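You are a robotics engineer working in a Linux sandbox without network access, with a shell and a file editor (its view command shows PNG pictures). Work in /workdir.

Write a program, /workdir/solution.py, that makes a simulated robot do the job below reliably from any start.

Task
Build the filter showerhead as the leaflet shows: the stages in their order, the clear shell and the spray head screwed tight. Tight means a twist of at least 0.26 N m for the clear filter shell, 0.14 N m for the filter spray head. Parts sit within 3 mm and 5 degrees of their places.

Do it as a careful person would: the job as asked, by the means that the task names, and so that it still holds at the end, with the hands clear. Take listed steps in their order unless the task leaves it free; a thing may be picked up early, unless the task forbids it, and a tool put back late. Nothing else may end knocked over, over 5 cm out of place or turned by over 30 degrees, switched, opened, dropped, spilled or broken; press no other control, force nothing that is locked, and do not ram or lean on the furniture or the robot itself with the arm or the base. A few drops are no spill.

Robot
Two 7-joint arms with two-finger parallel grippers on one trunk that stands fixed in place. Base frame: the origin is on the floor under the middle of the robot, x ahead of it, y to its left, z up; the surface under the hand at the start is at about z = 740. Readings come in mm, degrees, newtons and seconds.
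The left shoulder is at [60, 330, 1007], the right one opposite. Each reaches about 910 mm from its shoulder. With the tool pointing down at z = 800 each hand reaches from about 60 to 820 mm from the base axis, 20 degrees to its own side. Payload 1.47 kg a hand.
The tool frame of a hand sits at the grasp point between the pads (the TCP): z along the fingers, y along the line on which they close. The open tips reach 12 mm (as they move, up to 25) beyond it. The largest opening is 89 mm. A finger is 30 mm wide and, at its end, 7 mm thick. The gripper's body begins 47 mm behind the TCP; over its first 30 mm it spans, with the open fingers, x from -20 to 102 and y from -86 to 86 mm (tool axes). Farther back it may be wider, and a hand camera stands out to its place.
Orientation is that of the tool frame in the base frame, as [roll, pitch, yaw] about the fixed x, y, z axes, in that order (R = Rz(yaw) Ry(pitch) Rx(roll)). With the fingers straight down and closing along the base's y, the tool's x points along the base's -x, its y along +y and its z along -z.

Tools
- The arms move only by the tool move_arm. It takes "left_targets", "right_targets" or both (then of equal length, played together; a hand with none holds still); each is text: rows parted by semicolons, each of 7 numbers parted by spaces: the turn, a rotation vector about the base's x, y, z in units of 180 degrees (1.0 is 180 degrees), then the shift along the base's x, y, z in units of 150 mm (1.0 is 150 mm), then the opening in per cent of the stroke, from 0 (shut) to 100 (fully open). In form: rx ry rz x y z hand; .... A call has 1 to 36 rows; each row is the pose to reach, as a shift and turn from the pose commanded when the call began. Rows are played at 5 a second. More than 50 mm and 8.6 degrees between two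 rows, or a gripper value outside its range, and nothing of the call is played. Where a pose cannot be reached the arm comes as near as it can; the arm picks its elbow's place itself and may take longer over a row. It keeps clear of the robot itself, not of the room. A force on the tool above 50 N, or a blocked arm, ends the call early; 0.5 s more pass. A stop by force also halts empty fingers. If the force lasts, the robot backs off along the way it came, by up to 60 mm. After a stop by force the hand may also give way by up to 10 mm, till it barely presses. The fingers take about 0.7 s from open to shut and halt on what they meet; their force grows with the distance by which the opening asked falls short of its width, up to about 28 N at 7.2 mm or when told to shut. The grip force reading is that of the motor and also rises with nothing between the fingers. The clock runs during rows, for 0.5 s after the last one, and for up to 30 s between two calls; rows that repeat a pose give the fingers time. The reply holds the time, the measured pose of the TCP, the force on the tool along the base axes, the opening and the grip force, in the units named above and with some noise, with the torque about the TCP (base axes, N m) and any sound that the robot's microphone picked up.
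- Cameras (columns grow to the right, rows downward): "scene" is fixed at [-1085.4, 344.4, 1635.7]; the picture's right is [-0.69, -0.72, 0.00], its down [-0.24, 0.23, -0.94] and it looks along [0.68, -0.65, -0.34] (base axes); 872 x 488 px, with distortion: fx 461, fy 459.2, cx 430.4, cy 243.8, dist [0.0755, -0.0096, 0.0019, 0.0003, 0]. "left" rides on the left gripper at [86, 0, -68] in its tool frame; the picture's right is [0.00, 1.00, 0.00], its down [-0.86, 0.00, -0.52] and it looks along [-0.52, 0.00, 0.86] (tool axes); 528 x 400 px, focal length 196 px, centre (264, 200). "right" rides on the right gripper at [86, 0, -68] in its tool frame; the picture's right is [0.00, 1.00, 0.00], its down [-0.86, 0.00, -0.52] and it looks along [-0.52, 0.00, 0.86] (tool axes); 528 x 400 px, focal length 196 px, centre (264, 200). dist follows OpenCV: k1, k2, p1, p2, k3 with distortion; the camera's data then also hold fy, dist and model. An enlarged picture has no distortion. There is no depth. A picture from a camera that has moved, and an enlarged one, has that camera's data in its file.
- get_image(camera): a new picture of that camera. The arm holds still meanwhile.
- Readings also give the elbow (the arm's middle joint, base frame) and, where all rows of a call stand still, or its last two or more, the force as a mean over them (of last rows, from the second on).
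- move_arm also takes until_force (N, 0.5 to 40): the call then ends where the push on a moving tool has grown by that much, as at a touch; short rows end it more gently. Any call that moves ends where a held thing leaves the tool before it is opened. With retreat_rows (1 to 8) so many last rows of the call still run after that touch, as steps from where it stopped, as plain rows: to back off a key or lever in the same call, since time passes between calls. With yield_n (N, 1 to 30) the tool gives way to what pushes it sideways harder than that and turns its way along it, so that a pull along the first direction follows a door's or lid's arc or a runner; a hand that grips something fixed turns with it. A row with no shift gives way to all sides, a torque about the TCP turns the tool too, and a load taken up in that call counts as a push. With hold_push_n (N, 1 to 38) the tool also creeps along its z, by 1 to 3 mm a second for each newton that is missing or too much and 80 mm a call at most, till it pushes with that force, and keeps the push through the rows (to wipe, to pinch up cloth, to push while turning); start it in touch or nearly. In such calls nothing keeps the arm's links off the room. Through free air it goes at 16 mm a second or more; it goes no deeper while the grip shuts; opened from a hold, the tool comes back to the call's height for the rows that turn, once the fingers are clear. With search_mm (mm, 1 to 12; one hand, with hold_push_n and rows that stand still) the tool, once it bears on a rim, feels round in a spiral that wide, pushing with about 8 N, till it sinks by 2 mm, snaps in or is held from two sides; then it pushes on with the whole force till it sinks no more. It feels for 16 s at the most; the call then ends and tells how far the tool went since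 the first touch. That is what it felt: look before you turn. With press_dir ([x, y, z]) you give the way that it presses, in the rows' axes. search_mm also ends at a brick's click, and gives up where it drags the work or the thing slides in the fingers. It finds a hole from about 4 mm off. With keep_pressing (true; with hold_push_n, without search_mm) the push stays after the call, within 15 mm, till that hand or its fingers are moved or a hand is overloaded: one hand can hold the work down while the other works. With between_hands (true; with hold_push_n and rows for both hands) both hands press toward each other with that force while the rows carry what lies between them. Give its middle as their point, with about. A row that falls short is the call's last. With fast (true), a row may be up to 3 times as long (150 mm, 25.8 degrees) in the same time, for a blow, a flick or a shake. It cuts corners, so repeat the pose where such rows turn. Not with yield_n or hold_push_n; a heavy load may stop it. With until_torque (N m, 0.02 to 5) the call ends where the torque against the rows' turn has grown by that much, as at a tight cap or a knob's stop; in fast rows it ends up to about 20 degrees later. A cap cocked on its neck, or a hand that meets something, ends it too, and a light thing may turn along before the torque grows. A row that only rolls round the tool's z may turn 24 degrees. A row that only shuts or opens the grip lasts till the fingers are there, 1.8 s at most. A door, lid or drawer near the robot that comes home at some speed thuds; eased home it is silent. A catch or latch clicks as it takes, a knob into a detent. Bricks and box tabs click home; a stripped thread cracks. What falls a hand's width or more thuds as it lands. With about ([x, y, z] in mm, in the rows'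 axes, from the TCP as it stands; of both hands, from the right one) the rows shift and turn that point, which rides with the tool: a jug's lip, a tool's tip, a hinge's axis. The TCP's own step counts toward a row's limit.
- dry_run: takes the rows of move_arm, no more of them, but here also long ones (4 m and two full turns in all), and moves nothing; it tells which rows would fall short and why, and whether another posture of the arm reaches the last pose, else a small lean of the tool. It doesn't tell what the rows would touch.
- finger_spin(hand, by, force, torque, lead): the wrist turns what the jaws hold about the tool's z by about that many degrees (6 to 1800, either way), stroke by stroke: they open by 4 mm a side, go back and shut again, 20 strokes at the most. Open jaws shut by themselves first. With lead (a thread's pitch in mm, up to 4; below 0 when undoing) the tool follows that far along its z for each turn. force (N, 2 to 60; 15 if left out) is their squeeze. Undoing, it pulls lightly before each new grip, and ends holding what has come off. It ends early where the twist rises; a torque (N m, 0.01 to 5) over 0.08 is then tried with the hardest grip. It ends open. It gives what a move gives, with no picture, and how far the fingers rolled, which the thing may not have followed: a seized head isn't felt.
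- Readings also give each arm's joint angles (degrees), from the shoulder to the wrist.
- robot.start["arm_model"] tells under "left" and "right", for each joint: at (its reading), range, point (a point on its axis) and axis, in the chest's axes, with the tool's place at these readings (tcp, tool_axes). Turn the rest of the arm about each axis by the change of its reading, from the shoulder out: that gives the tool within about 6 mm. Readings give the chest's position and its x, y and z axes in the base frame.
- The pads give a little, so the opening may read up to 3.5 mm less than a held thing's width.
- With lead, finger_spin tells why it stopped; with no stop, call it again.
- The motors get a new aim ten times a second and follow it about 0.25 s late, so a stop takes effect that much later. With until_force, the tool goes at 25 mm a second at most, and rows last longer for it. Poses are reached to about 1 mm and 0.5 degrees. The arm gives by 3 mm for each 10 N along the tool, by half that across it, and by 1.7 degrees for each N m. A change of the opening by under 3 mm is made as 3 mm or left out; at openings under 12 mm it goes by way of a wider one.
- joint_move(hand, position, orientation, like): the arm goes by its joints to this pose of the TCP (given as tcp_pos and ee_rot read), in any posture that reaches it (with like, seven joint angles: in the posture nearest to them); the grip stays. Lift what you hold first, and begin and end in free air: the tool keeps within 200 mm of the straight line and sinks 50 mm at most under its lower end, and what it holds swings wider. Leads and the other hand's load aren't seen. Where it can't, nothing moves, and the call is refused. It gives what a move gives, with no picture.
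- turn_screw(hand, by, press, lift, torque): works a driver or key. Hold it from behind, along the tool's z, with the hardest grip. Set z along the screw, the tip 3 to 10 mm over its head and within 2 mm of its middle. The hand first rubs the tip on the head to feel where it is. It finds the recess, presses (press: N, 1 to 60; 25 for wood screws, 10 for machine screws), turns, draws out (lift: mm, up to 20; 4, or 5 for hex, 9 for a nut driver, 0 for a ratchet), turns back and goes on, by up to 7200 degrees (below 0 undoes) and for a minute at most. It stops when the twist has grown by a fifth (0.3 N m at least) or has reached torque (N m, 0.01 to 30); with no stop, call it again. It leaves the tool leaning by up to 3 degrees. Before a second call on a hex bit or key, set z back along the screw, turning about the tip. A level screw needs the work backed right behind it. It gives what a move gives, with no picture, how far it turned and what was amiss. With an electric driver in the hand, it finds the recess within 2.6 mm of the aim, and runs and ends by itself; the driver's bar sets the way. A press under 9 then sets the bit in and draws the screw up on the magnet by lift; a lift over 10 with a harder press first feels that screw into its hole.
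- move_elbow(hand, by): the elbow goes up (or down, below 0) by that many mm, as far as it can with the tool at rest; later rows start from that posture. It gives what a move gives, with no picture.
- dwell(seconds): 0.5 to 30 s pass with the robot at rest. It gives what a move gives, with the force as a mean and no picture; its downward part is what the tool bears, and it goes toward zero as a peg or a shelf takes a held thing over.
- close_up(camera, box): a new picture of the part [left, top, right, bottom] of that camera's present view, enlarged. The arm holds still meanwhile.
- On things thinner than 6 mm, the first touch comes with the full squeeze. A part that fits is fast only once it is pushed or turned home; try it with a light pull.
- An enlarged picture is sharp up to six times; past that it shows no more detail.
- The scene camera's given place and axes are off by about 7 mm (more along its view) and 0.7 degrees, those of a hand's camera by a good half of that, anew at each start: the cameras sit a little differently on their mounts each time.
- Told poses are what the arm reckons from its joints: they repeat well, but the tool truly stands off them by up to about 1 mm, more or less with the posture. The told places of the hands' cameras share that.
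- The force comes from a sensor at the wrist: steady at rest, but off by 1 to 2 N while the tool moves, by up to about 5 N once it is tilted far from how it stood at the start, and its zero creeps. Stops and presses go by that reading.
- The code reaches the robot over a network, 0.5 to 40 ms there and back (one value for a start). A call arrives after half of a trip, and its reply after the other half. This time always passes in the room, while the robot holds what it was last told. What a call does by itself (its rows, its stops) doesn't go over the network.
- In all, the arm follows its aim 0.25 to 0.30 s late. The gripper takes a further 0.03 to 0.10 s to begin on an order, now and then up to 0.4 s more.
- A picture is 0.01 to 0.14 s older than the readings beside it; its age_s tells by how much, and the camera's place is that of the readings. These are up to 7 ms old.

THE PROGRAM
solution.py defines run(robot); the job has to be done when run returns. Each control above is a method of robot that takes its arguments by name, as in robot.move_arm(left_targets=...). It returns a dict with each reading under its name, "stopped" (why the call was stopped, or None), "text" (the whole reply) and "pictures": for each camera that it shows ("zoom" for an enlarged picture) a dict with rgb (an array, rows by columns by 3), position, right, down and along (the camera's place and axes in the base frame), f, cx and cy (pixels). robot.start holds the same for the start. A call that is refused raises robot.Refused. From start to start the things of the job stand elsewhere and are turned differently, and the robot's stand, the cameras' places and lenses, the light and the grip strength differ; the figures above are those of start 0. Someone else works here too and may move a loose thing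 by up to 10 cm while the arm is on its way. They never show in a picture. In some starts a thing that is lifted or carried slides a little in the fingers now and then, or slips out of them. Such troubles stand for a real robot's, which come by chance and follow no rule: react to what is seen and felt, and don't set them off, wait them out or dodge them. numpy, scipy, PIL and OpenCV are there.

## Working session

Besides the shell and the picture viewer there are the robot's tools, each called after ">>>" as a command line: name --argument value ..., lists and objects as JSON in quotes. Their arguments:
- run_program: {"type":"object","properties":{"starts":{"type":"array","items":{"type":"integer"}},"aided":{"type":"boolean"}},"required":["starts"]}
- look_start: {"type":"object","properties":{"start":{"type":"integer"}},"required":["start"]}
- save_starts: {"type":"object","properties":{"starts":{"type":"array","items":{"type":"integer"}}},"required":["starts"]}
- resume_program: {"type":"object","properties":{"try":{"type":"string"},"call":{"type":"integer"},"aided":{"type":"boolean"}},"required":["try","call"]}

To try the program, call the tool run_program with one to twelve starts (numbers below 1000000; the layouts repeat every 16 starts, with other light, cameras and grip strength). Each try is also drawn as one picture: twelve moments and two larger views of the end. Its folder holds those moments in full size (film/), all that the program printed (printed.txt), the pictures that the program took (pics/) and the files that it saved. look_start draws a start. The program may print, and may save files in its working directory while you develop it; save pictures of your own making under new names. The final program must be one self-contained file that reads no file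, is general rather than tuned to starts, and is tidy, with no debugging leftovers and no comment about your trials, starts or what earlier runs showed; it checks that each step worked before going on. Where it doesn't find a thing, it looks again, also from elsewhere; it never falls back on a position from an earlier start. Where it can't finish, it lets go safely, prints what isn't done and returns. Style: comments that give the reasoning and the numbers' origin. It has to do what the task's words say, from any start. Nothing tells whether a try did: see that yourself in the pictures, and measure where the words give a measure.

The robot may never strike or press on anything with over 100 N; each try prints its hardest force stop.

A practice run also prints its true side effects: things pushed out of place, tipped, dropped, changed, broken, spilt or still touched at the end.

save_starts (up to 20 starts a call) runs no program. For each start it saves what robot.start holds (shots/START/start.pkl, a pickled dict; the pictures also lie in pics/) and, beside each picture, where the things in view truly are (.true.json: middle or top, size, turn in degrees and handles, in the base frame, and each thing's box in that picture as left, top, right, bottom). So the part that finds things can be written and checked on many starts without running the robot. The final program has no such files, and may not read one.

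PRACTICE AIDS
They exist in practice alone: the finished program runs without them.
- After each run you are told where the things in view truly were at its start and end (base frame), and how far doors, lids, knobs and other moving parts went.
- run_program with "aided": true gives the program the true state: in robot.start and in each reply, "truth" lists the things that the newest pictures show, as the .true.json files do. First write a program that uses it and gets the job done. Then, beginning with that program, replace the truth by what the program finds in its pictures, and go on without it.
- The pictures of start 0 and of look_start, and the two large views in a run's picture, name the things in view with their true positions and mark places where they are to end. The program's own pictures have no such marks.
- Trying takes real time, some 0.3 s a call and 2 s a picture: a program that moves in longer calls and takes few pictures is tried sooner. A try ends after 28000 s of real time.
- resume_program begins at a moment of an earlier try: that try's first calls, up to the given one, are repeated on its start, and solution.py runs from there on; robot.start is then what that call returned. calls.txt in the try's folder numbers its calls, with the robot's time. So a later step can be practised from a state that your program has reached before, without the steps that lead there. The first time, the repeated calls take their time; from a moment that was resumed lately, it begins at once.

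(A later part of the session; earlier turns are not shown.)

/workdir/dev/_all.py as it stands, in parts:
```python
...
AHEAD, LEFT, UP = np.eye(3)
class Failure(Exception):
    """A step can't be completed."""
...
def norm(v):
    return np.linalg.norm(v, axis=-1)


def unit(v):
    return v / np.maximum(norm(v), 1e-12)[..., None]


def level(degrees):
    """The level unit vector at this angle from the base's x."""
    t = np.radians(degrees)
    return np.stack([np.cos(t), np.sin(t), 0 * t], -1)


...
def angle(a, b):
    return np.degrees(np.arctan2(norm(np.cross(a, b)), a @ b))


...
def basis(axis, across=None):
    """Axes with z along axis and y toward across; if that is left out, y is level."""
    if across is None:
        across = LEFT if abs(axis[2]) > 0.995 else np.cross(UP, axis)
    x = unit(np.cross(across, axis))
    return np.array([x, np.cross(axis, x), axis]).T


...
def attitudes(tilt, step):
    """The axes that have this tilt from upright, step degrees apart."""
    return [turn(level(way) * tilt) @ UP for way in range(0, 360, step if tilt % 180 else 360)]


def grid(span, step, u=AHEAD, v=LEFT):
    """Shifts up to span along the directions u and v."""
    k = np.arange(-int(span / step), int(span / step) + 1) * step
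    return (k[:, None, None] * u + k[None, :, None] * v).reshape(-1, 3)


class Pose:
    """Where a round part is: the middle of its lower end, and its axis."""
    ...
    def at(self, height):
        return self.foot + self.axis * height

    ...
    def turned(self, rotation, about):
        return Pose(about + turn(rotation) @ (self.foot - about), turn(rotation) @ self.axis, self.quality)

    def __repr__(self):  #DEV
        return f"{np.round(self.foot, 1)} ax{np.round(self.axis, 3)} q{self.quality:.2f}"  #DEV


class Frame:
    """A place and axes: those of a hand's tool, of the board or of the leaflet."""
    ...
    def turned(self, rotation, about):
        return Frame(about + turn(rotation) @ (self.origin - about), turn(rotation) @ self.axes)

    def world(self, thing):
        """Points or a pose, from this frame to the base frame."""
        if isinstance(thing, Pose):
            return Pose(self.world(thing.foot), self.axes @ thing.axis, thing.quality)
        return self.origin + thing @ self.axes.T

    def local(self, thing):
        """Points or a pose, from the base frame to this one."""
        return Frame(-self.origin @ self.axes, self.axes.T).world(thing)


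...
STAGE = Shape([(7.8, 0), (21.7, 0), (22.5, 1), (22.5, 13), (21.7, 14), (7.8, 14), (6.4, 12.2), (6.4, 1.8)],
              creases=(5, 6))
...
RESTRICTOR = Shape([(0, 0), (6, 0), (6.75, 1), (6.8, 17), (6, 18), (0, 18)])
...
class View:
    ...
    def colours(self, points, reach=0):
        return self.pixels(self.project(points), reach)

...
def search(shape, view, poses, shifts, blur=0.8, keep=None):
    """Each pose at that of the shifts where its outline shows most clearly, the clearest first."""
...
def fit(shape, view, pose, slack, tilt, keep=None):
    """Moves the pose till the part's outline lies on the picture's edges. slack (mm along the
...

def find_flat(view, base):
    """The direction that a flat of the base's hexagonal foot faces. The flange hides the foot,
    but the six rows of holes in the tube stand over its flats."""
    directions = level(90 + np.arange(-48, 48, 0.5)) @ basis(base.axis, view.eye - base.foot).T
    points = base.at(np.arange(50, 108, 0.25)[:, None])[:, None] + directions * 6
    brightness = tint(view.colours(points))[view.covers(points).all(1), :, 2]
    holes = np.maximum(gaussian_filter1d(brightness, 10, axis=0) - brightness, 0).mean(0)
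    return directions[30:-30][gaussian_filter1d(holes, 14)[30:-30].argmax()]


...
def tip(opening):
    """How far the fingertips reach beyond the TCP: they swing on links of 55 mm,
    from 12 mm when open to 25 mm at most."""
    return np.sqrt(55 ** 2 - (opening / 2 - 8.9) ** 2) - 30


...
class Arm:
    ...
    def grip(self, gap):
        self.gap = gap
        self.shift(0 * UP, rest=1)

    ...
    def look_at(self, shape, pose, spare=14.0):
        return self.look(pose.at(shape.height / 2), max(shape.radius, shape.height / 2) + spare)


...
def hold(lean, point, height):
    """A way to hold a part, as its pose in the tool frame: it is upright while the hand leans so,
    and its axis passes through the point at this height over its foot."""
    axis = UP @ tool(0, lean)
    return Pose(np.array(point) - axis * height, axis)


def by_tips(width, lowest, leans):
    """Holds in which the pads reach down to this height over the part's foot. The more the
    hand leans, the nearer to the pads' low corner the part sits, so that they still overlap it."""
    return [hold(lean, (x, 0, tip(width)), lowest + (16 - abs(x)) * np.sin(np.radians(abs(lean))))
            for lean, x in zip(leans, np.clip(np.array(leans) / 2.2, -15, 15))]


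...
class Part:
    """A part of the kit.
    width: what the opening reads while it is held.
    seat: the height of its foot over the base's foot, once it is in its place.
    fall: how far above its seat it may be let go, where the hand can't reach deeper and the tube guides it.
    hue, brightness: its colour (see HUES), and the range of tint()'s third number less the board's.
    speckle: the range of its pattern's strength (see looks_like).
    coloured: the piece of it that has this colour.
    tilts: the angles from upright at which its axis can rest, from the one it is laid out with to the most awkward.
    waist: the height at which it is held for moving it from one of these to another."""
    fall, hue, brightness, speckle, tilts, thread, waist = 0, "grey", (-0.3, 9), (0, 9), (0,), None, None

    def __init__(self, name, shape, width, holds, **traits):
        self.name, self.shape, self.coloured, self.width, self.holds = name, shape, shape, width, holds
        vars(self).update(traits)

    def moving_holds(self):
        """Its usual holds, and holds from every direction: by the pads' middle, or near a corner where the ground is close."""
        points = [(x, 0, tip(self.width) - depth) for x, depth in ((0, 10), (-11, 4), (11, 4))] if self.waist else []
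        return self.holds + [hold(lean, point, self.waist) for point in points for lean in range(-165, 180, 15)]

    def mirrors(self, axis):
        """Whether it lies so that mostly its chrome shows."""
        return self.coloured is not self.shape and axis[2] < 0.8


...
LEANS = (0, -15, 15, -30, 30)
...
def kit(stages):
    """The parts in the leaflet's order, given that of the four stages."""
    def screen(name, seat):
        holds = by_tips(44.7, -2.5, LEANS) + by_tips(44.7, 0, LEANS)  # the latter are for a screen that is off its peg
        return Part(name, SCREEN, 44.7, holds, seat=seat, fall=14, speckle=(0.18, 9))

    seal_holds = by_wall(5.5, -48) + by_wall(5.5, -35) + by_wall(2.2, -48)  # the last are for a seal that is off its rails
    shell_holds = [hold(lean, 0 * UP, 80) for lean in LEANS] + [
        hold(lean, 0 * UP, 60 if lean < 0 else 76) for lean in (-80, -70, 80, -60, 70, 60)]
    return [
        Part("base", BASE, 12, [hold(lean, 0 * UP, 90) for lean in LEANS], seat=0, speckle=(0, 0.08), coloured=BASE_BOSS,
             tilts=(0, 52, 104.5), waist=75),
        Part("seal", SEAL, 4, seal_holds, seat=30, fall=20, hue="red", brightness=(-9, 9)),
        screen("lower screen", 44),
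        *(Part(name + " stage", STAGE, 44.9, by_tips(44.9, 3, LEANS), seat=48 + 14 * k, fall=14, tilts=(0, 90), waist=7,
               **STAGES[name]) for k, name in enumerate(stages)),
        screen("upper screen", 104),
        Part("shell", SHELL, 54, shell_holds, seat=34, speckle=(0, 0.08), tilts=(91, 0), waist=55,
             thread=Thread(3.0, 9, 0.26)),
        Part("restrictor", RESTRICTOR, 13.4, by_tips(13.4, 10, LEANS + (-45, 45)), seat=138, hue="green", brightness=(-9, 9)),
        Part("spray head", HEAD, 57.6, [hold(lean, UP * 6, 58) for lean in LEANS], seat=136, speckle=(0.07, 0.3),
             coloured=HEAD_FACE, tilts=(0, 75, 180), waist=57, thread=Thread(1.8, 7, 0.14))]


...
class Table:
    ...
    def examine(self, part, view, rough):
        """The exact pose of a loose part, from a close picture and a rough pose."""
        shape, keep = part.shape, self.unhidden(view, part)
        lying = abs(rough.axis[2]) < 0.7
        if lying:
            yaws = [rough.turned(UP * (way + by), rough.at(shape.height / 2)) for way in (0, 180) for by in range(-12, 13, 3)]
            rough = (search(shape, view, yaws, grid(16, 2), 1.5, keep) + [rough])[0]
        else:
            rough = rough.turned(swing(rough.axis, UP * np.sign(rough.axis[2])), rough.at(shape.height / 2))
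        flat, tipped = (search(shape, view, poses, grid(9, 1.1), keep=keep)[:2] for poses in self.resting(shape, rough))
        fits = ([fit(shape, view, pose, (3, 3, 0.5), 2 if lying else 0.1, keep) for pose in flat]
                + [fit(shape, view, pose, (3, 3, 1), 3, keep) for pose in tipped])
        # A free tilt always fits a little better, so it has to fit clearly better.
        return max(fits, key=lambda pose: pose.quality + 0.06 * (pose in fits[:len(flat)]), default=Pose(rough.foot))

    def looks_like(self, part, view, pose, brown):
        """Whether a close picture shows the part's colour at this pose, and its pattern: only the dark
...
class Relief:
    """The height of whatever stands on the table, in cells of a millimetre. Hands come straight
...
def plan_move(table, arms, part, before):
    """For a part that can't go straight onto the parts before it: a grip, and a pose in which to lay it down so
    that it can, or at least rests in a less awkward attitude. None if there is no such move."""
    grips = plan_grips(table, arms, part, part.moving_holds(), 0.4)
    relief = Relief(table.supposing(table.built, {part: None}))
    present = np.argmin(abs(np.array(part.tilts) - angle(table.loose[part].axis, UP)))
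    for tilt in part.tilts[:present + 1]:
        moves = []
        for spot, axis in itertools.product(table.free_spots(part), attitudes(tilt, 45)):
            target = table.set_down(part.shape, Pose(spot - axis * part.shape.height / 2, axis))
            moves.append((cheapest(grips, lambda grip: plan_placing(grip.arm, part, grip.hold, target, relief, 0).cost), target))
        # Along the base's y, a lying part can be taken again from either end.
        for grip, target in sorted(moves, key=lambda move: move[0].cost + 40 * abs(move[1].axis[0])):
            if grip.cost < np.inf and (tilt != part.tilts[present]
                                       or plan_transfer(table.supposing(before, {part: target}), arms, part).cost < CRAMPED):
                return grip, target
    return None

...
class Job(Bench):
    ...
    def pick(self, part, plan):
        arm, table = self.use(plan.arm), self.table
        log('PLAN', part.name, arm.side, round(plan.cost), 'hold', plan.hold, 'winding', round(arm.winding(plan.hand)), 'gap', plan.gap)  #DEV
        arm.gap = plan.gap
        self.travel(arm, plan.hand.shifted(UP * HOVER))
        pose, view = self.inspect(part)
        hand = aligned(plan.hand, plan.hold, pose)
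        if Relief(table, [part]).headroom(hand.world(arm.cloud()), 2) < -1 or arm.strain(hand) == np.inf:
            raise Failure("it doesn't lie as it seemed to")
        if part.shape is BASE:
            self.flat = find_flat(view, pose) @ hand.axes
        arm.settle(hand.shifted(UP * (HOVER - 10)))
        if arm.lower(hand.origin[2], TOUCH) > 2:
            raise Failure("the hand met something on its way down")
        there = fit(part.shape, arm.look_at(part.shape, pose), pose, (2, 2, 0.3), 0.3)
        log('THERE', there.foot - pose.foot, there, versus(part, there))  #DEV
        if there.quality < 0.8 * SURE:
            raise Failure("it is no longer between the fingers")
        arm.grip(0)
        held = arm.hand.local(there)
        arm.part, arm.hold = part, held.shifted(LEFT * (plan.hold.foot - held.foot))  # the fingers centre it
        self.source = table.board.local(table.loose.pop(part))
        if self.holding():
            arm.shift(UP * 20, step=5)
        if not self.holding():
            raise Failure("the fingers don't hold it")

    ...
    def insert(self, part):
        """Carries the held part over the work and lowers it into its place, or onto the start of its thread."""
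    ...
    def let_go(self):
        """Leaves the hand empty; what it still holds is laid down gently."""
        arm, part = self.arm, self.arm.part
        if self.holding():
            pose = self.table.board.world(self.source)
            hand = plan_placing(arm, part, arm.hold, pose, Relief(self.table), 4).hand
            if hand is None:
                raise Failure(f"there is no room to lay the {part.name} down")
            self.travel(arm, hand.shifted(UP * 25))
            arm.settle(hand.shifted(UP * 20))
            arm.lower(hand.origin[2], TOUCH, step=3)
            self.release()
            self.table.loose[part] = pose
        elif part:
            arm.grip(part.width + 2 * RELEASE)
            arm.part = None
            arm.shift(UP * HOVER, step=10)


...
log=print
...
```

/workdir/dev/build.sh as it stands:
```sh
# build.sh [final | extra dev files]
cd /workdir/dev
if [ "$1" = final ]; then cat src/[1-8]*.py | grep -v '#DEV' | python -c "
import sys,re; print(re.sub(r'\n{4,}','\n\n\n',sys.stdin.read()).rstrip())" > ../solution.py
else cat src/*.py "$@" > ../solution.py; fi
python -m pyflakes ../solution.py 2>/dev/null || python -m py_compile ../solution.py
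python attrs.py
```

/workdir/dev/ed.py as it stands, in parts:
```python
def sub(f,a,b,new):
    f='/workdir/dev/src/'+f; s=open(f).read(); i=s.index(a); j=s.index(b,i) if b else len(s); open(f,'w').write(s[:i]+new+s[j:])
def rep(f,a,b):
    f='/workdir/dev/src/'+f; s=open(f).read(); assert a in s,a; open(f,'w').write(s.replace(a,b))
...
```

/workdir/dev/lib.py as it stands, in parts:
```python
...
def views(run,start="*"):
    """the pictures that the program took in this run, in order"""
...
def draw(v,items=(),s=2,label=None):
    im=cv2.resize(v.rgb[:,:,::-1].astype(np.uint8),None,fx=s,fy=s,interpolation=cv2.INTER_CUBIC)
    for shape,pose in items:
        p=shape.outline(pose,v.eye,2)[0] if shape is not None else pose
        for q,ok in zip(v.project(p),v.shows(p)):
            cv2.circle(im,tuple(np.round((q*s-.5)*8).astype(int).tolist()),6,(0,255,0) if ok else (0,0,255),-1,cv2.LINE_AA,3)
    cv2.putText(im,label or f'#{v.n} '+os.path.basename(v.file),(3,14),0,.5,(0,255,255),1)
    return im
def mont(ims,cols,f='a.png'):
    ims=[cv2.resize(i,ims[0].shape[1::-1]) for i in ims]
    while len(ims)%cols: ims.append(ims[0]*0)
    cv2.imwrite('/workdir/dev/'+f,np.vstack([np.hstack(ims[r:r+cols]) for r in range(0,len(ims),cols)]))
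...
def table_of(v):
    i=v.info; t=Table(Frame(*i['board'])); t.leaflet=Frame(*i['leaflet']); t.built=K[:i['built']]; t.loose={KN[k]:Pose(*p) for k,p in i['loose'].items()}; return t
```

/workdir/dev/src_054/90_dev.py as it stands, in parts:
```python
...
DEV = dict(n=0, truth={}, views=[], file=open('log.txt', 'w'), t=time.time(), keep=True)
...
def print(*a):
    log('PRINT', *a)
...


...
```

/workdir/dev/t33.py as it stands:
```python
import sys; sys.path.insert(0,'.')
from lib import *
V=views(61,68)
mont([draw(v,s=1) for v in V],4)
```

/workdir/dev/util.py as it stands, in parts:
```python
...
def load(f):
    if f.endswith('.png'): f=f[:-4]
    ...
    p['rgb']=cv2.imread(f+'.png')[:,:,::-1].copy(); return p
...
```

```bash
cd /workdir/dev; grep VANT ../runs/061_start68/log.txt; sed -i 's/views(60/views(61/; s/,3)$/,4)/' t33.py; OMP_NUM_THREADS=1 python t33.py
```

```text
#511 VANT 15 0 True
#513 VANT 15 20 True
#516 VANT 195 20 True
#518 VANT 195 -45 True
```

View /workdir/dev/a.png

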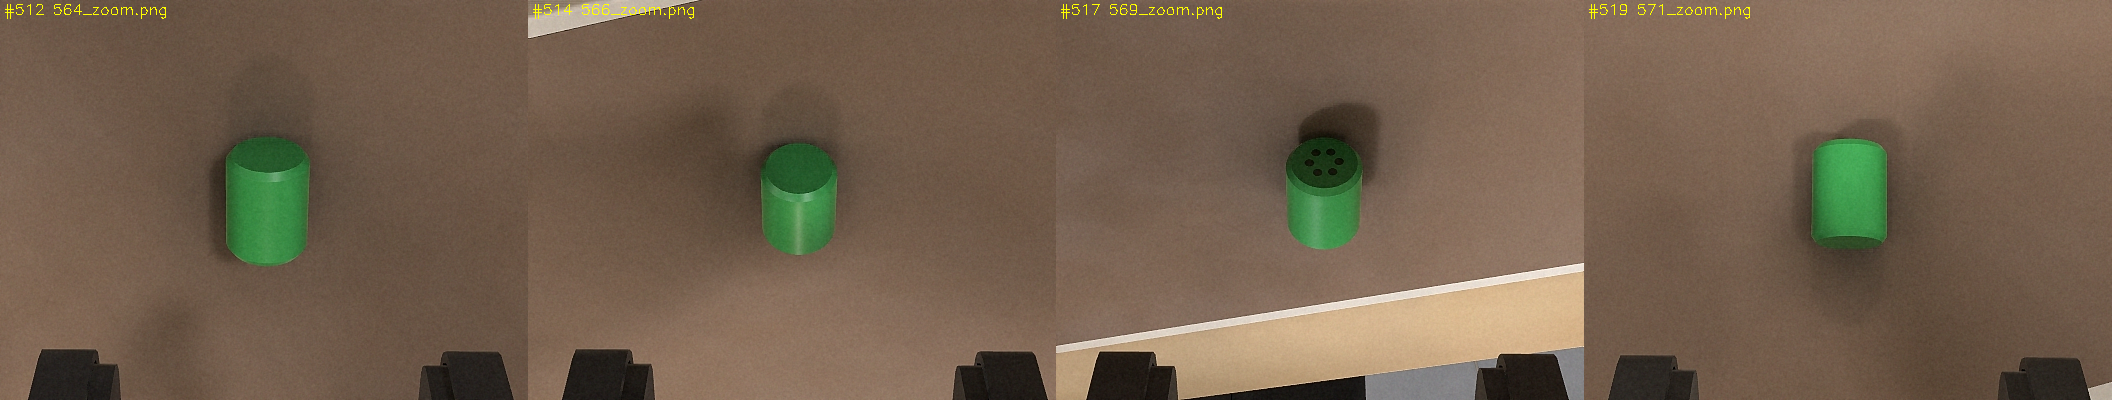

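```bash
cd /workdir/dev; cat ed.py; cat > t34.py <<'E'
import sys; sys.path.insert(0,'.')
from lib import *
import _all; _all.log=lambda *a:None
R=KN['restrictor']
def holes(view,pose):
    end = pose if (view.eye-pose.foot)@pose.axis>0 else Pose(pose.at(18),-pose.axis)
    face=grid(4,0.2); face=Frame(end.at(18),basis(end.axis)).world(face[norm(face)<4])
    g=np.log(view.colours(face)[:,1]+8)
    return round(unit(view.eye-end.at(18))@end.axis,2), np.round(np.diff(np.percentile(g,[8,50,92])),2)
for run in (49,52,54):
  for d in sorted(glob.glob(f'/workdir/runs/{run:03d}_start*')):
    try: V=views(run,d.split('start')[-1])
    except Exception as e: continue
    for v in V:
        if v.info['why']=='pick' and v.info['part']=='restrictor':
            p=Pose(*v.info['loose']['restrictor']); p=fit(RESTRICTOR,v,p,(2,2,.3),.3); print(run,d[-2:],v.n,round(p.quality,2),*holes(v,p))
for run in (60,61):
  for v in views(run,68):
    a=level(165); p=Pose(np.array([476,-180,754])-a*9,a); p=search(RESTRICTOR,v,[p],grid(4,.5))[0]; p=fit(RESTRICTOR,v,p,(2,2,.5),5); print(run,v.n,p,*holes(v,p))
E
OMP_NUM_THREADS=1 python t34.py
```

```text
def sub(f,a,b,new):
    f='/workdir/dev/src/'+f; s=open(f).read(); i=s.index(a); j=s.index(b,i) if b else len(s); open(f,'w').write(s[:i]+new+s[j:])
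def rep(f,a,b):
    f='/workdir/dev/src/'+f; s=open(f).read(); assert a in s,a; open(f,'w').write(s.replace(a,b))
H,V,A,P,T,L,B,J,D='10_head.py 20_view.py 30_arm.py 35_parts.py 40_table.py 50_plan.py 55_bench.py 60_job.py 90_dev.py'.split()
49 32 432 0.89 0.7 [0.76 0.29]
49 34 423 0.93 0.7 [0.79 0.07]
49 35 385 0.92 0.7 [0.7  0.44]
49 36 428 0.93 0.71 [0.78 0.2 ]
49 37 398 0.94 0.7 [0.49 0.04]
49 40 507 0.93 0.02 [0.42 0.27]
49 46 421 0.95 0.68 [0.68 0.33]
52 48 621 0.87 0.71 [0.68 0.42]
52 50 656 0.92 0.72 [0.78 0.04]
52 59 715 0.96 0.73 [0.62 0.34]
52 59 742 0.95 0.74 [0.69 0.23]
52 60 737 0.95 0.66 [0.32 0.12]
52 63 579 0.85 0.7 [0.71 0.03]
54 64 396 0.89 0.67 [0.68 0.33]
54 65 415 0.9 0.69 [0.79 0.28]
54 66 433 0.92 0.68 [0.68 0.08]
54 67 426 0.89 0.72 [0.64 0.47]
54 68 492 0.96 0.7 [0.85 0.07]
54 69 420 0.93 0.71 [0.67 0.03]
54 71 704 0.85 0.72 [0.54 0.09]
54 73 399 0.94 0.67 [0.68 0.13]
54 77 435 0.94 0.7 [0.63 0.12]
54 79 441 0.95 0.51 [0.62 0.06]
60 512 [ 485.4 -184.2  754. ] ax[-0.96  0.27  0.01] q0.98 -0.02 [0.33 0.19]
60 514 [ 485.3 -183.1  754.2] ax[-0.97  0.26 -0.  ] q0.85 -0.04 [0.15 0.05]
60 516 [ 485.2 -182.8  754.1] ax[-0.96  0.27 -0.01] q0.96 0.48 [0.79 0.08]
60 518 [ 485.6 -182.5  754.1] ax[-0.97  0.26 -0.01] q0.83 -0.05 [0.23 0.09]
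60 520 [ 485.6 -181.9  754. ] ax[-0.97  0.26 -0.  ] q0.90 -0.04 [0.34 0.26]
60 522 [ 485.5 -182.4  754.1] ax[-0.96  0.27 -0.01] q0.81 0.15 [0.21 0.13]
61 512 [ 485.8 -182.5  754.2] ax[-0.97  0.26 -0.  ] q0.96 0.48 [0.05 0.04]
61 514 [ 485.9 -182.9  754.2] ax[-0.96  0.26 -0.01] q0.95 0.75 [0.04 0.05]
61 517 [ 484.8 -182.7  753.9] ax[-0.97  0.26  0.01] q0.96 0.75 [0.79 0.12]
61 519 [ 485.8 -183.3  754. ] ax[-0.96  0.26  0.01] q0.93 0.22 [0.04 0.04]
```

```bash
cd /workdir/dev; cat > /tmp/e.py <<'E'
from ed import *
rep(H,'''    def __repr__(self):  #DEV''','''    def reversed(self, height):
        """End for end, for a part of this height."""
        return Pose(self.at(height), -self.axis, self.quality)

    def __repr__(self):  #DEV''')
rep(V,'''def find_flat(view, base):''','''def wrong_way_round(view, restrictor):
    """Whether the picture belies this pose of the restrictor. Its outline is the same either way round,
    but only its top has holes; they are half as bright as the green between them."""
    end = restrictor if (view.eye - restrictor.foot) @ restrictor.axis > 0 else restrictor.reversed(RESTRICTOR.height)
    face, points = Frame(end.at(RESTRICTOR.height), basis(end.axis)), grid(4, 0.2)
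    darkest, usual = np.percentile(view.colours(face.world(points[norm(points) < 4]))[:, 1], [8, 50])
    return angle(view.eye - face.origin, end.axis) < 72 and (darkest < 0.78 * usual) != (end is restrictor)


def find_flat(view, base):''')
rep(J,'''        arm.grip(0)
        held = arm.hand.local(there)''','''        if part.shape is RESTRICTOR and wrong_way_round(view, there):
            table.loose[part] = there.reversed(part.shape.height)
            raise Failure("it lies the other way round")
        arm.grip(0)
        held = arm.hand.local(there)''')
rep(J,'''        there = fit(part.shape, arm.look_at(part.shape, pose), pose, (2, 2, 0.3), 0.3)
''','''        view = arm.look_at(part.shape, pose)
        there = fit(part.shape, view, pose, (2, 2, 0.3), 0.3)
''')
rep(P,'''        Part("restrictor", RESTRICTOR, 13.4, by_tips(13.4, 10, LEANS + (-45, 45)), seat=138, hue="green", brightness=(-9, 9)),
''','''        Part("restrictor", RESTRICTOR, 13.4, restrictor_holds, seat=138, hue="green", brightness=(-9, 9),
             tilts=(0, 90, 180), waist=5, drop=6),
''')
rep(P,'''    return [
        Part("base"''','''    restrictor_holds = by_tips(13.4, 10, LEANS + (-45, 45)) + [  # the latter are for a restrictor that lies on its side
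        hold(lean, (16 * np.sign(lean), 0, tip(13.4) - 4), 10) for lean in (-85, -90, 85, 90)]
    return [
        Part("base"''')
rep(P,'''    waist: the height at which it is held for moving it from one of these to another."""
    fall, hue, brightness, speckle, tilts, thread, waist = 0, "grey", (-0.3, 9), (0, 9), (0,), None, None
''','''    waist: the height at which it is held for moving it from one of these to another.
    drop: how far above the ground it may then be let go."""
    fall, hue, brightness, speckle, tilts, thread, waist, drop = 0, "grey", (-0.3, 9), (0, 9), (0,), None, None, 0
''')
rep(P,'''        points = [(x, 0, tip(self.width) - depth) for x, depth in ((0, 10), (-11, 4), (11, 4))] if self.waist else []
''','''        places = ((0, min(10, self.shape.radius / 2)), (-11, 4), (11, 4)) if self.waist else ()
        points = [(x, 0, tip(self.width) - depth) for x, depth in places]
''')
rep(L,'target, relief, 0).cost','target, relief, part.drop).cost')
rep(J,'Relief(self.table), 4).hand','Relief(self.table), part.drop + 4).hand')
sub(T,'''        if lying:
''','''        else:
            rough = rough.turned(swing''','''        step = 330 / max(shape.height, 2 * shape.radius)  # degrees that move its ends by 3 mm
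        if lying:
            ends = [rough] if shape in (STAGE, RESTRICTOR) else [rough, rough.reversed(shape.height)]
            yaws = [end.turned(UP * step * k, end.at(shape.height / 2)) for end in ends for k in range(-4, 5)]
            rough = (search(shape, view, yaws, grid(16, 2), 1.5, keep) + [rough])[0]
''')
rep(T,'2 if lying else 0.1, keep)','0.7 * step if lying else 0.1, keep)')
E
PYTHONPATH=. python /tmp/e.py; sh build.sh; cat t25.py; cat t27.py; cat t10.py | head -40
```

```text
unknown attrs: []
unused: [] []
from lib import *
run,start,a,b=map(int,sys.argv[1:5]); p=KN[sys.argv[5]]
V=[v for v in views(run,start) if a<=v.n<=b and v.info['why']=='survey']
ims=[]
for v in V:
    tb=table_of(v); t=v.info['truths'][p.name.split()[-1]]; o=[]
    for tilt in p.tilts:
        o+=[(round(q.quality,2),tilt,int(norm(q.at(p.shape.height/2)-t['centre']))) for q in tb.spot(p,v,tilt)]
    print(v.n,v.side,t['tilt'],sorted(o)[::-1][:7])
    if len(ims)<3 and v.side==sys.argv[6]:
        l=tb.appearance(p,-UP,v)[1]; im=draw(v,s=1); im[...,1]=np.maximum(im[...,1],l*200); ims.append(im)
mont(ims,3)
from lib import *
ims=[]
for a in sys.argv[2:]:
    s,n=map(int,a.split(':')); v=[v for v in views(int(sys.argv[1]),s) if v.n<=n][-1]; i=v.info
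    it=[(KN[i['part']].shape,Pose(*i['loose'][i['part']]))] if i['part'] in i['loose'] and i['why']!='survey' else []
    ims.append(draw(v,it,s=0.75,label=f"{s} #{v.n} {i['why']}"))
mont(ims,4)
from lib import *
import time,_all,collections
K=kit(); _all.print=lambda *a:0
W=pickle.load(open('frames.pkl','rb')); Q=collections.defaultdict(list); rng=np.random.default_rng(0)
t0=time.time()
for n in range(16):
    V=cdata(n); T=truth(n); tb=Table(W[n][0]); tb.leaflet=W[n][1]
    for p in K:
        if p.name=='screen1': continue
        for h in V[2:4]:
            for q in tb.spot(p,h,p.tilts[:1]):
                m=q.at(p.shape.height/2); c=p.coloured.cloud(q).mean(0)
                vs=[v for v in V[4:-1] if v.side==h.side and v.covers(p.coloured.cloud(q)).all()]
                if not vs: continue
                v=min(vs,key=lambda v:norm(v.project(c)-v.project(np.array(v.info['truth']['centre'])))); t=v.info['truth']
                name=v.info['name'][:6] if norm((m-t['centre'])[:2])<35 else 'other'
                if name=='other' and any(norm((m-T[k]['centre'])[:2])<15 for k in T if k[:6]==p.name[:6]): continue
                e=tb.examine(p,v,q); d=e.at(p.shape.height/2)-t['centre']
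                r=[e.quality,*(tb.looks_like(p,v,e,tb.brown(h)) or (0,0,0))]
                if name==p.name[:6]:
                    r+=[norm(d[:2]),d[2],angle(e.axis,UP)-t['tilt']]
                    if norm(d)>3 or abs(r[-1])>3 or e.quality<.5: print(n,p.name,e,d,t['tilt'])
                Q[p.name[:6],name].append(r)
for k,a in sorted(Q.items()): print(*k,len(a),*(('min',np.min(a,0),'max',np.max(a,0)) if k[0]==k[1] else ('      max',np.max(a,0)[:2])))
print(time.time()-t0)
```

```bash
cd /workdir/dev; cat > t35.py <<'E'
"""regression of examine on all inspect/identify pictures whose rough pose is near the true part"""
import sys; sys.path.insert(0,'.')
from lib import *
import _all,re,time; _all.log=lambda *a:None
def cases():
    if os.path.exists('cases.pkl'): return pickle.load(open('cases.pkl','rb'))
    C=[]
    for d in sorted(glob.glob('/workdir/runs/05[24]_start*')):
        run,st=int(d.split('/')[-1][:3]),d.split('start')[-1]
        L={int(l.split()[0][1:]):l for l in open(d+'/log.txt') if ' candidate ' in l}
        cnt=collections.Counter()
        for v in views(run,st):
            i=v.info
            if i['why'] not in('inspect','identify'): continue
            p=KN[i['part']]
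            if i['why']=='inspect': r=Pose(*i['loose'][p.name])
            else:
                m=re.findall(r'\[([^\]]*)\]',L[v.n]); r=Pose(*(np.array(x.split(),float) for x in m[:2]))
            n=p.name.split(); n=n[0] if n[-1]=='stage' else n[-1]
            ts=[t for k,t in i['truths'].items() if k.startswith(n) and t['n']>=v.n-3]
            if not ts: continue
            t=min(ts,key=lambda t:norm(r.at(p.shape.height/2)-t['centre']))
            true=norm(r.at(p.shape.height/2)-t['centre'])<20
            key=(p.name,i['why'],true,tuple(np.round(r.at(p.shape.height/2)/30)),round(r.axis[2],1)); cnt[key]+=1
            if cnt[key]>2: continue
            if true and v.n<62 and int(st)%3: continue
            v.rgb=v.rgb.astype(np.uint8); i.pop('truths'); C.append((run,st,v,r,t,true))
    pickle.dump(C,open('cases.pkl','wb')); return C
if __name__=='__main__':
  C=cases(); k=int(sys.argv[1]); out={}; t0=time.time()
  for run,st,v,r,t,true in C[k::2]:
    p=KN[v.info['part']]
    if len(sys.argv)>3 and not re.search(sys.argv[3],p.name): continue
    v.rgb=v.rgb.astype(np.float32); tb=table_of(v); e=tb.examine(p,v,r)
    out[run,st,v.n,p.name,v.info['why'],true]=(e.quality,e.at(p.shape.height/2)-t['centre'],angle(e.axis,UP),t['tilt'],angle(r.axis,UP),e.quality>.4 and tb.looks_like(p,v,e,v.info['brown'])); v.rgb=None
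  pickle.dump(out,open(f'/tmp/{sys.argv[2]}{k}.pkl','wb')); print(len(out),time.time()-t0)
E
cat > t36.py <<'E'
import pickle,sys,numpy as np
np.set_printoptions(suppress=True, precision=1)
def L(n): return {**pickle.load(open(f'/tmp/{n}0.pkl','rb')),**pickle.load(open(f'/tmp/{n}1.pkl','rb'))}
def tl(k,r):
    d=abs(r[2]-r[3]); return min(d,abs(180-r[2]-r[3])) if k[3].split()[-1] in('stage','screen','seal') else d
def st(k,r):
    acc=r[0]>.5 if k[4]=='inspect' else r[0]>.45 and r[5]
    good=k[5] and np.linalg.norm(r[1])<(2.2 if k[4]=='inspect' else 4) and tl(k,r)<5
    return 'ok' if acc and good else 'WRONG' if acc else 'miss' if k[5] and abs(r[4]-r[3])<25 else 'rej'
R=[L(n) for n in sys.argv[1:]]
import collections
for k in sorted(R[-1]):
    s=[st(k,r[k]) for r in R]
    if (len(R)==1 and s[0] in('WRONG','miss')) or len(set(s))>1: print(*k[:5],*[f"| {a} q{r[k][0]:.2f} {r[k][1]} t{r[k][2]:.0f}" for a,r in zip(s,R)],'true',R[0][k][3])
for r in R: print(collections.Counter(st(k,r[k]) for k in R[-1]))
E
export OMP_NUM_THREADS=1; time python -c "
import t35; print(len(t35.cases()))"; python t35.py 0 a & python t35.py 1 a; wait; python t36.py a
```

```text
880
440 176.83182501792908
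440 178.36669659614563
52 48 123 carbon stage identify | WRONG q0.57 [-228.7  272.9    7.2] t90 true 0
52 48 130 base identify | WRONG q0.58 [ 3.   3.5 12.3] t73 true 94
52 48 138 carbon stage identify | WRONG q0.52 [-1.  12.4 15.2] t90 true 0
52 49 100 shell identify | miss q0.41 [-12.5  15.1   0.1] t89 true 92
52 49 471 upper screen identify | miss q0.41 [-3.8 -0.1 -4. ] t0 true 22
52 49 491 upper screen identify | WRONG q0.91 [-3.2 -1.1 -5.4] t20 true 22
52 49 495 upper screen inspect | miss q0.33 [-3.7 -0.1 -3.9] t0 true 22
52 49 502 upper screen inspect | miss q0.49 [-2.4  0.1 -4.4] t18 true 22
52 50 521 upper screen inspect | miss q0.47 [ 1.1  0.6 -1.2] t0 true 0
52 50 679 restrictor identify | WRONG q0.46 [-0.3 -2.9  0.9] t0 true 90
52 54 524 upper screen inspect | miss q0.36 [ 2.1  0.5 -1. ] t0 true 0
52 54 531 upper screen inspect | miss q0.31 [ 2.1  0.4 -1. ] t0 true 0
52 55 53 shell identify | WRONG q0.88 [-0.   0.3  0.1] t92 true 92
52 55 54 shell identify | WRONG q0.81 [-0.3 -0.5  1. ] t91 true 92
52 55 63 restrictor identify | WRONG q0.82 [-1.6  0.6  4.2] t19 true 0
52 55 127 spray head identify | WRONG q0.62 [-294.9  -86.3    2.3] t101 true 0
52 55 181 spray head identify | WRONG q0.64 [-294.7  -96.2    2.4] t101 true 0
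52 55 200 base identify | WRONG q0.62 [ 30.3 -41.6  28.6] t51 true 104
52 55 207 base inspect | WRONG q0.57 [ 32.7 -48.7  23.5] t65 true 104
52 57 128 base identify | WRONG q0.49 [-0.9 10.8 17.9] t74 true 104
52 61 126 base identify | miss q0.29 [10.1 -4.8 -0.2] t104 true 104
52 63 602 restrictor identify | WRONG q0.47 [1.6 0.3 1.6] t0 true 90
54 65 64 mineral stage identify | WRONG q0.89 [-0.1 -0.1  0.7] t6 true 0
54 65 106 shell identify | miss q0.44 [-11.3  14.3  -1.2] t90 true 92
54 65 188 shell identify | miss q0.34 [-6.3 17.4  1.8] t88 true 92
54 71 53 shell identify | WRONG q0.82 [0.1 0.7 0.2] t91 true 92
54 71 62 restrictor identify | WRONG q0.81 [-1.1  1.2  4.1] t19 true 0
54 75 254 carbon stage identify | miss q0.84 [ 0.7  1.  -0.9] t0 true 0
54 75 259 carbon stage identify | WRONG q0.47 [ -80.5 -520.6    6.5] t90 true 0
54 75 261 carbon stage identify | WRONG q0.50 [-99.4 368.    6.5] t90 true 0
54 75 289 carbon stage identify | miss q0.83 [ 0.8  0.9 -1. ] t0 true 0
54 75 294 carbon stage identify | WRONG q0.48 [ -95.5 -524.2    6.5] t90 true 0
54 75 295 carbon stage identify | WRONG q0.48 [-83.  359.4   6.5] t90 true 0
Counter({'ok': 521, 'rej': 326, 'WRONG': 21, 'miss': 12})
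real	0m54.069s
user	0m47.238s
sys	0m5.199s
```

```bash
cd /workdir/dev; cat > t37.py <<'E'
from t35 import *
C={(r,int(s),v.n):(v,q,t) for r,s,v,q,t,_ in cases()}; ims=[]
_all.log=print
for a in sys.argv[1:]:
    v,r,t=C[tuple(map(int,a.split(':')))]; v.rgb=v.rgb.astype(np.float32); p=KN[v.info['part']]; tb=table_of(v); e=tb.examine(p,v,r); print(a,r,e,tb.looks_like(p,v,e,v.info['brown']))
    ims.append(draw(v,[(p.shape,e)],s=.9,label=a+' '+p.name))
mont(ims,4)
E
export OMP_NUM_THREADS=1; python t37.py 54:75:254 54:75:259 54:75:261 52:48:123 52:48:130 52:54:524 52:50:521 54:65:106 52:55:127 52:55:200 54:71:62 52:49:495
```

```text
Traceback (most recent call last):
  File "/workdir/dev/t37.py", line 3, in <module>
    _all.log=print
    ^^^^
NameError: name '_all' is not defined. Did you mean: 'all'?
```

View /workdir/dev/a.png

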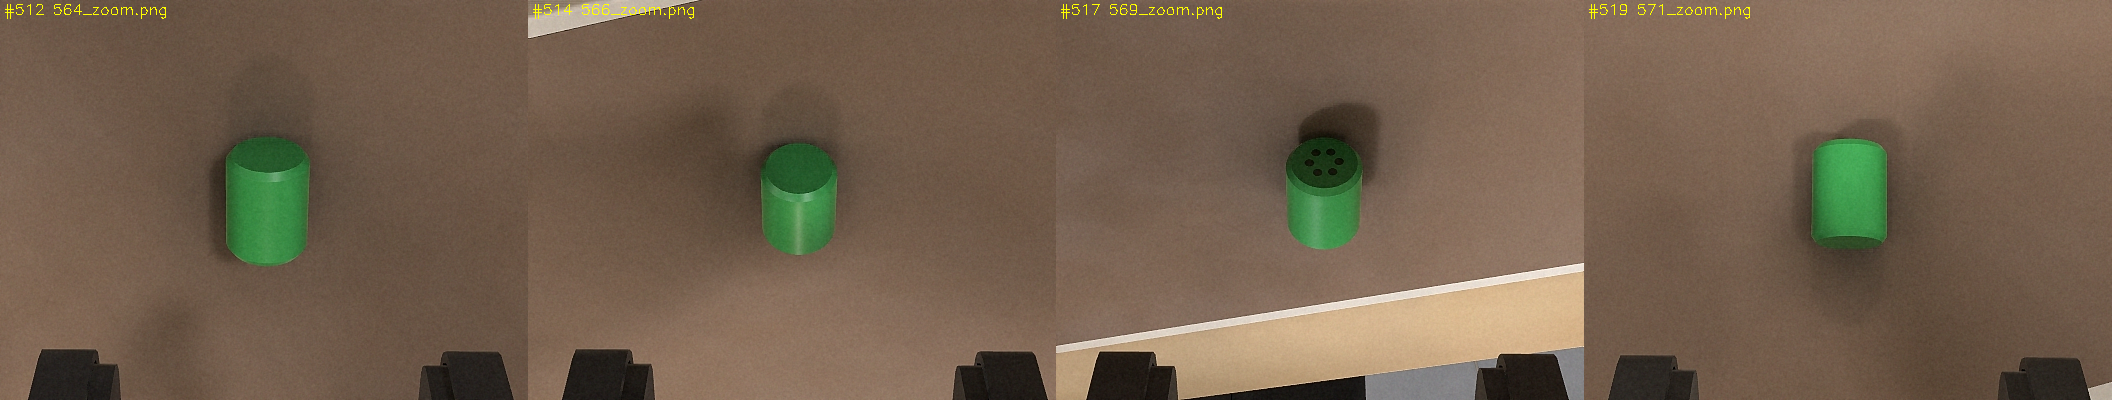

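```bash
cd /workdir/dev; sed -i 's/^_all.log=print/import _all; _all.log=print/' t37.py; export OMP_NUM_THREADS=1; python t37.py 54:75:254 54:75:259 54:75:261 52:48:123 52:48:130 52:54:524 52:50:521 54:65:106 52:55:127 52:55:200 54:71:62 52:49:495
```

```text
     like 0.51 speckle 0.636
54:75:254 [284.9  71.8 747. ] ax[0. 0. 1.] q0.00 [287.7  76.  747.1] ax[0. 0. 1.] q0.84 False
     like 0.74 speckle 0.054
54:75:259 [ 189.4 -441.5  761.5] ax[ 0.17 -0.98  0.  ] q0.00 [ 204.8 -438.8  761.4] ax[ 0.24 -0.97  0.  ] q0.47 True
     like 0.94 speckle 0.077
54:75:261 [186.7 434.1 761.5] ax[ 0.34  0.94 -0.  ] q0.00 [184.4 436.8 761.5] ax[0.45 0.89 0.  ] q0.50 True
     like 0.76 speckle 0.052
52:48:123 [312.8 113.4 762.2] ax[ 0.34 -0.94 -0.  ] q0.00 [289.5  99.8 762.2] ax[ 0.54 -0.84  0.  ] q0.57 True
52:48:130 [ 384.1 -114.4  758.5] ax[0.14 0.78 0.62] q0.00 [ 388.6 -118.8  768.3] ax[-0.03  0.95  0.3 ] q0.58 True
     like 0.75 speckle 0.45
52:54:524 [ 374.7 -348.5  738.9] ax[-0. -0.  1.] q0.00 [ 377.1 -347.5  739. ] ax[-0. -0.  1.] q0.36 True
     like 0.8 speckle 0.668
52:50:521 [ 381.4 -283.6  746.9] ax[ 0. -0.  1.] q0.00 [ 383.1 -283.4  746.8] ax[-0. -0.  1.] q0.47 True
     like 0.91 speckle 0.031
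54:65:106 [495.4 -46.9 792.9] ax[ 0.64 -0.77 -0.02] q0.00 [ 558.7 -114.9  774.5] ax[-0.65  0.76  0.01] q0.44 True
52:55:127 [337.  218.5 754.6] ax[-0.97  0.    0.26] q0.00 [275.2 199.8 780.5] ax[ 0.98 -0.   -0.19] q0.62 True
52:55:200 [414.7 -23.  759. ] ax[ 0.74 -0.27  0.62] q0.00 [404.7   7.4 758.5] ax[ 0.67 -0.41  0.62] q0.62 True
     like 1.0 speckle 0.234
54:71:62 [ 374.4 -267.3  740.1] ax[0. 0. 1.] q0.00 [ 371.9 -267.5  744.6] ax[ 0.33 -0.03  0.94] q0.81 True
     like 0.75 speckle 0.327
52:49:495 [354.5 223.9 754.8] ax[-0.34 -0.03  0.94] q0.00 [353.3 224.9 756.1] ax[-0. -0.  1.] q0.33 True
```

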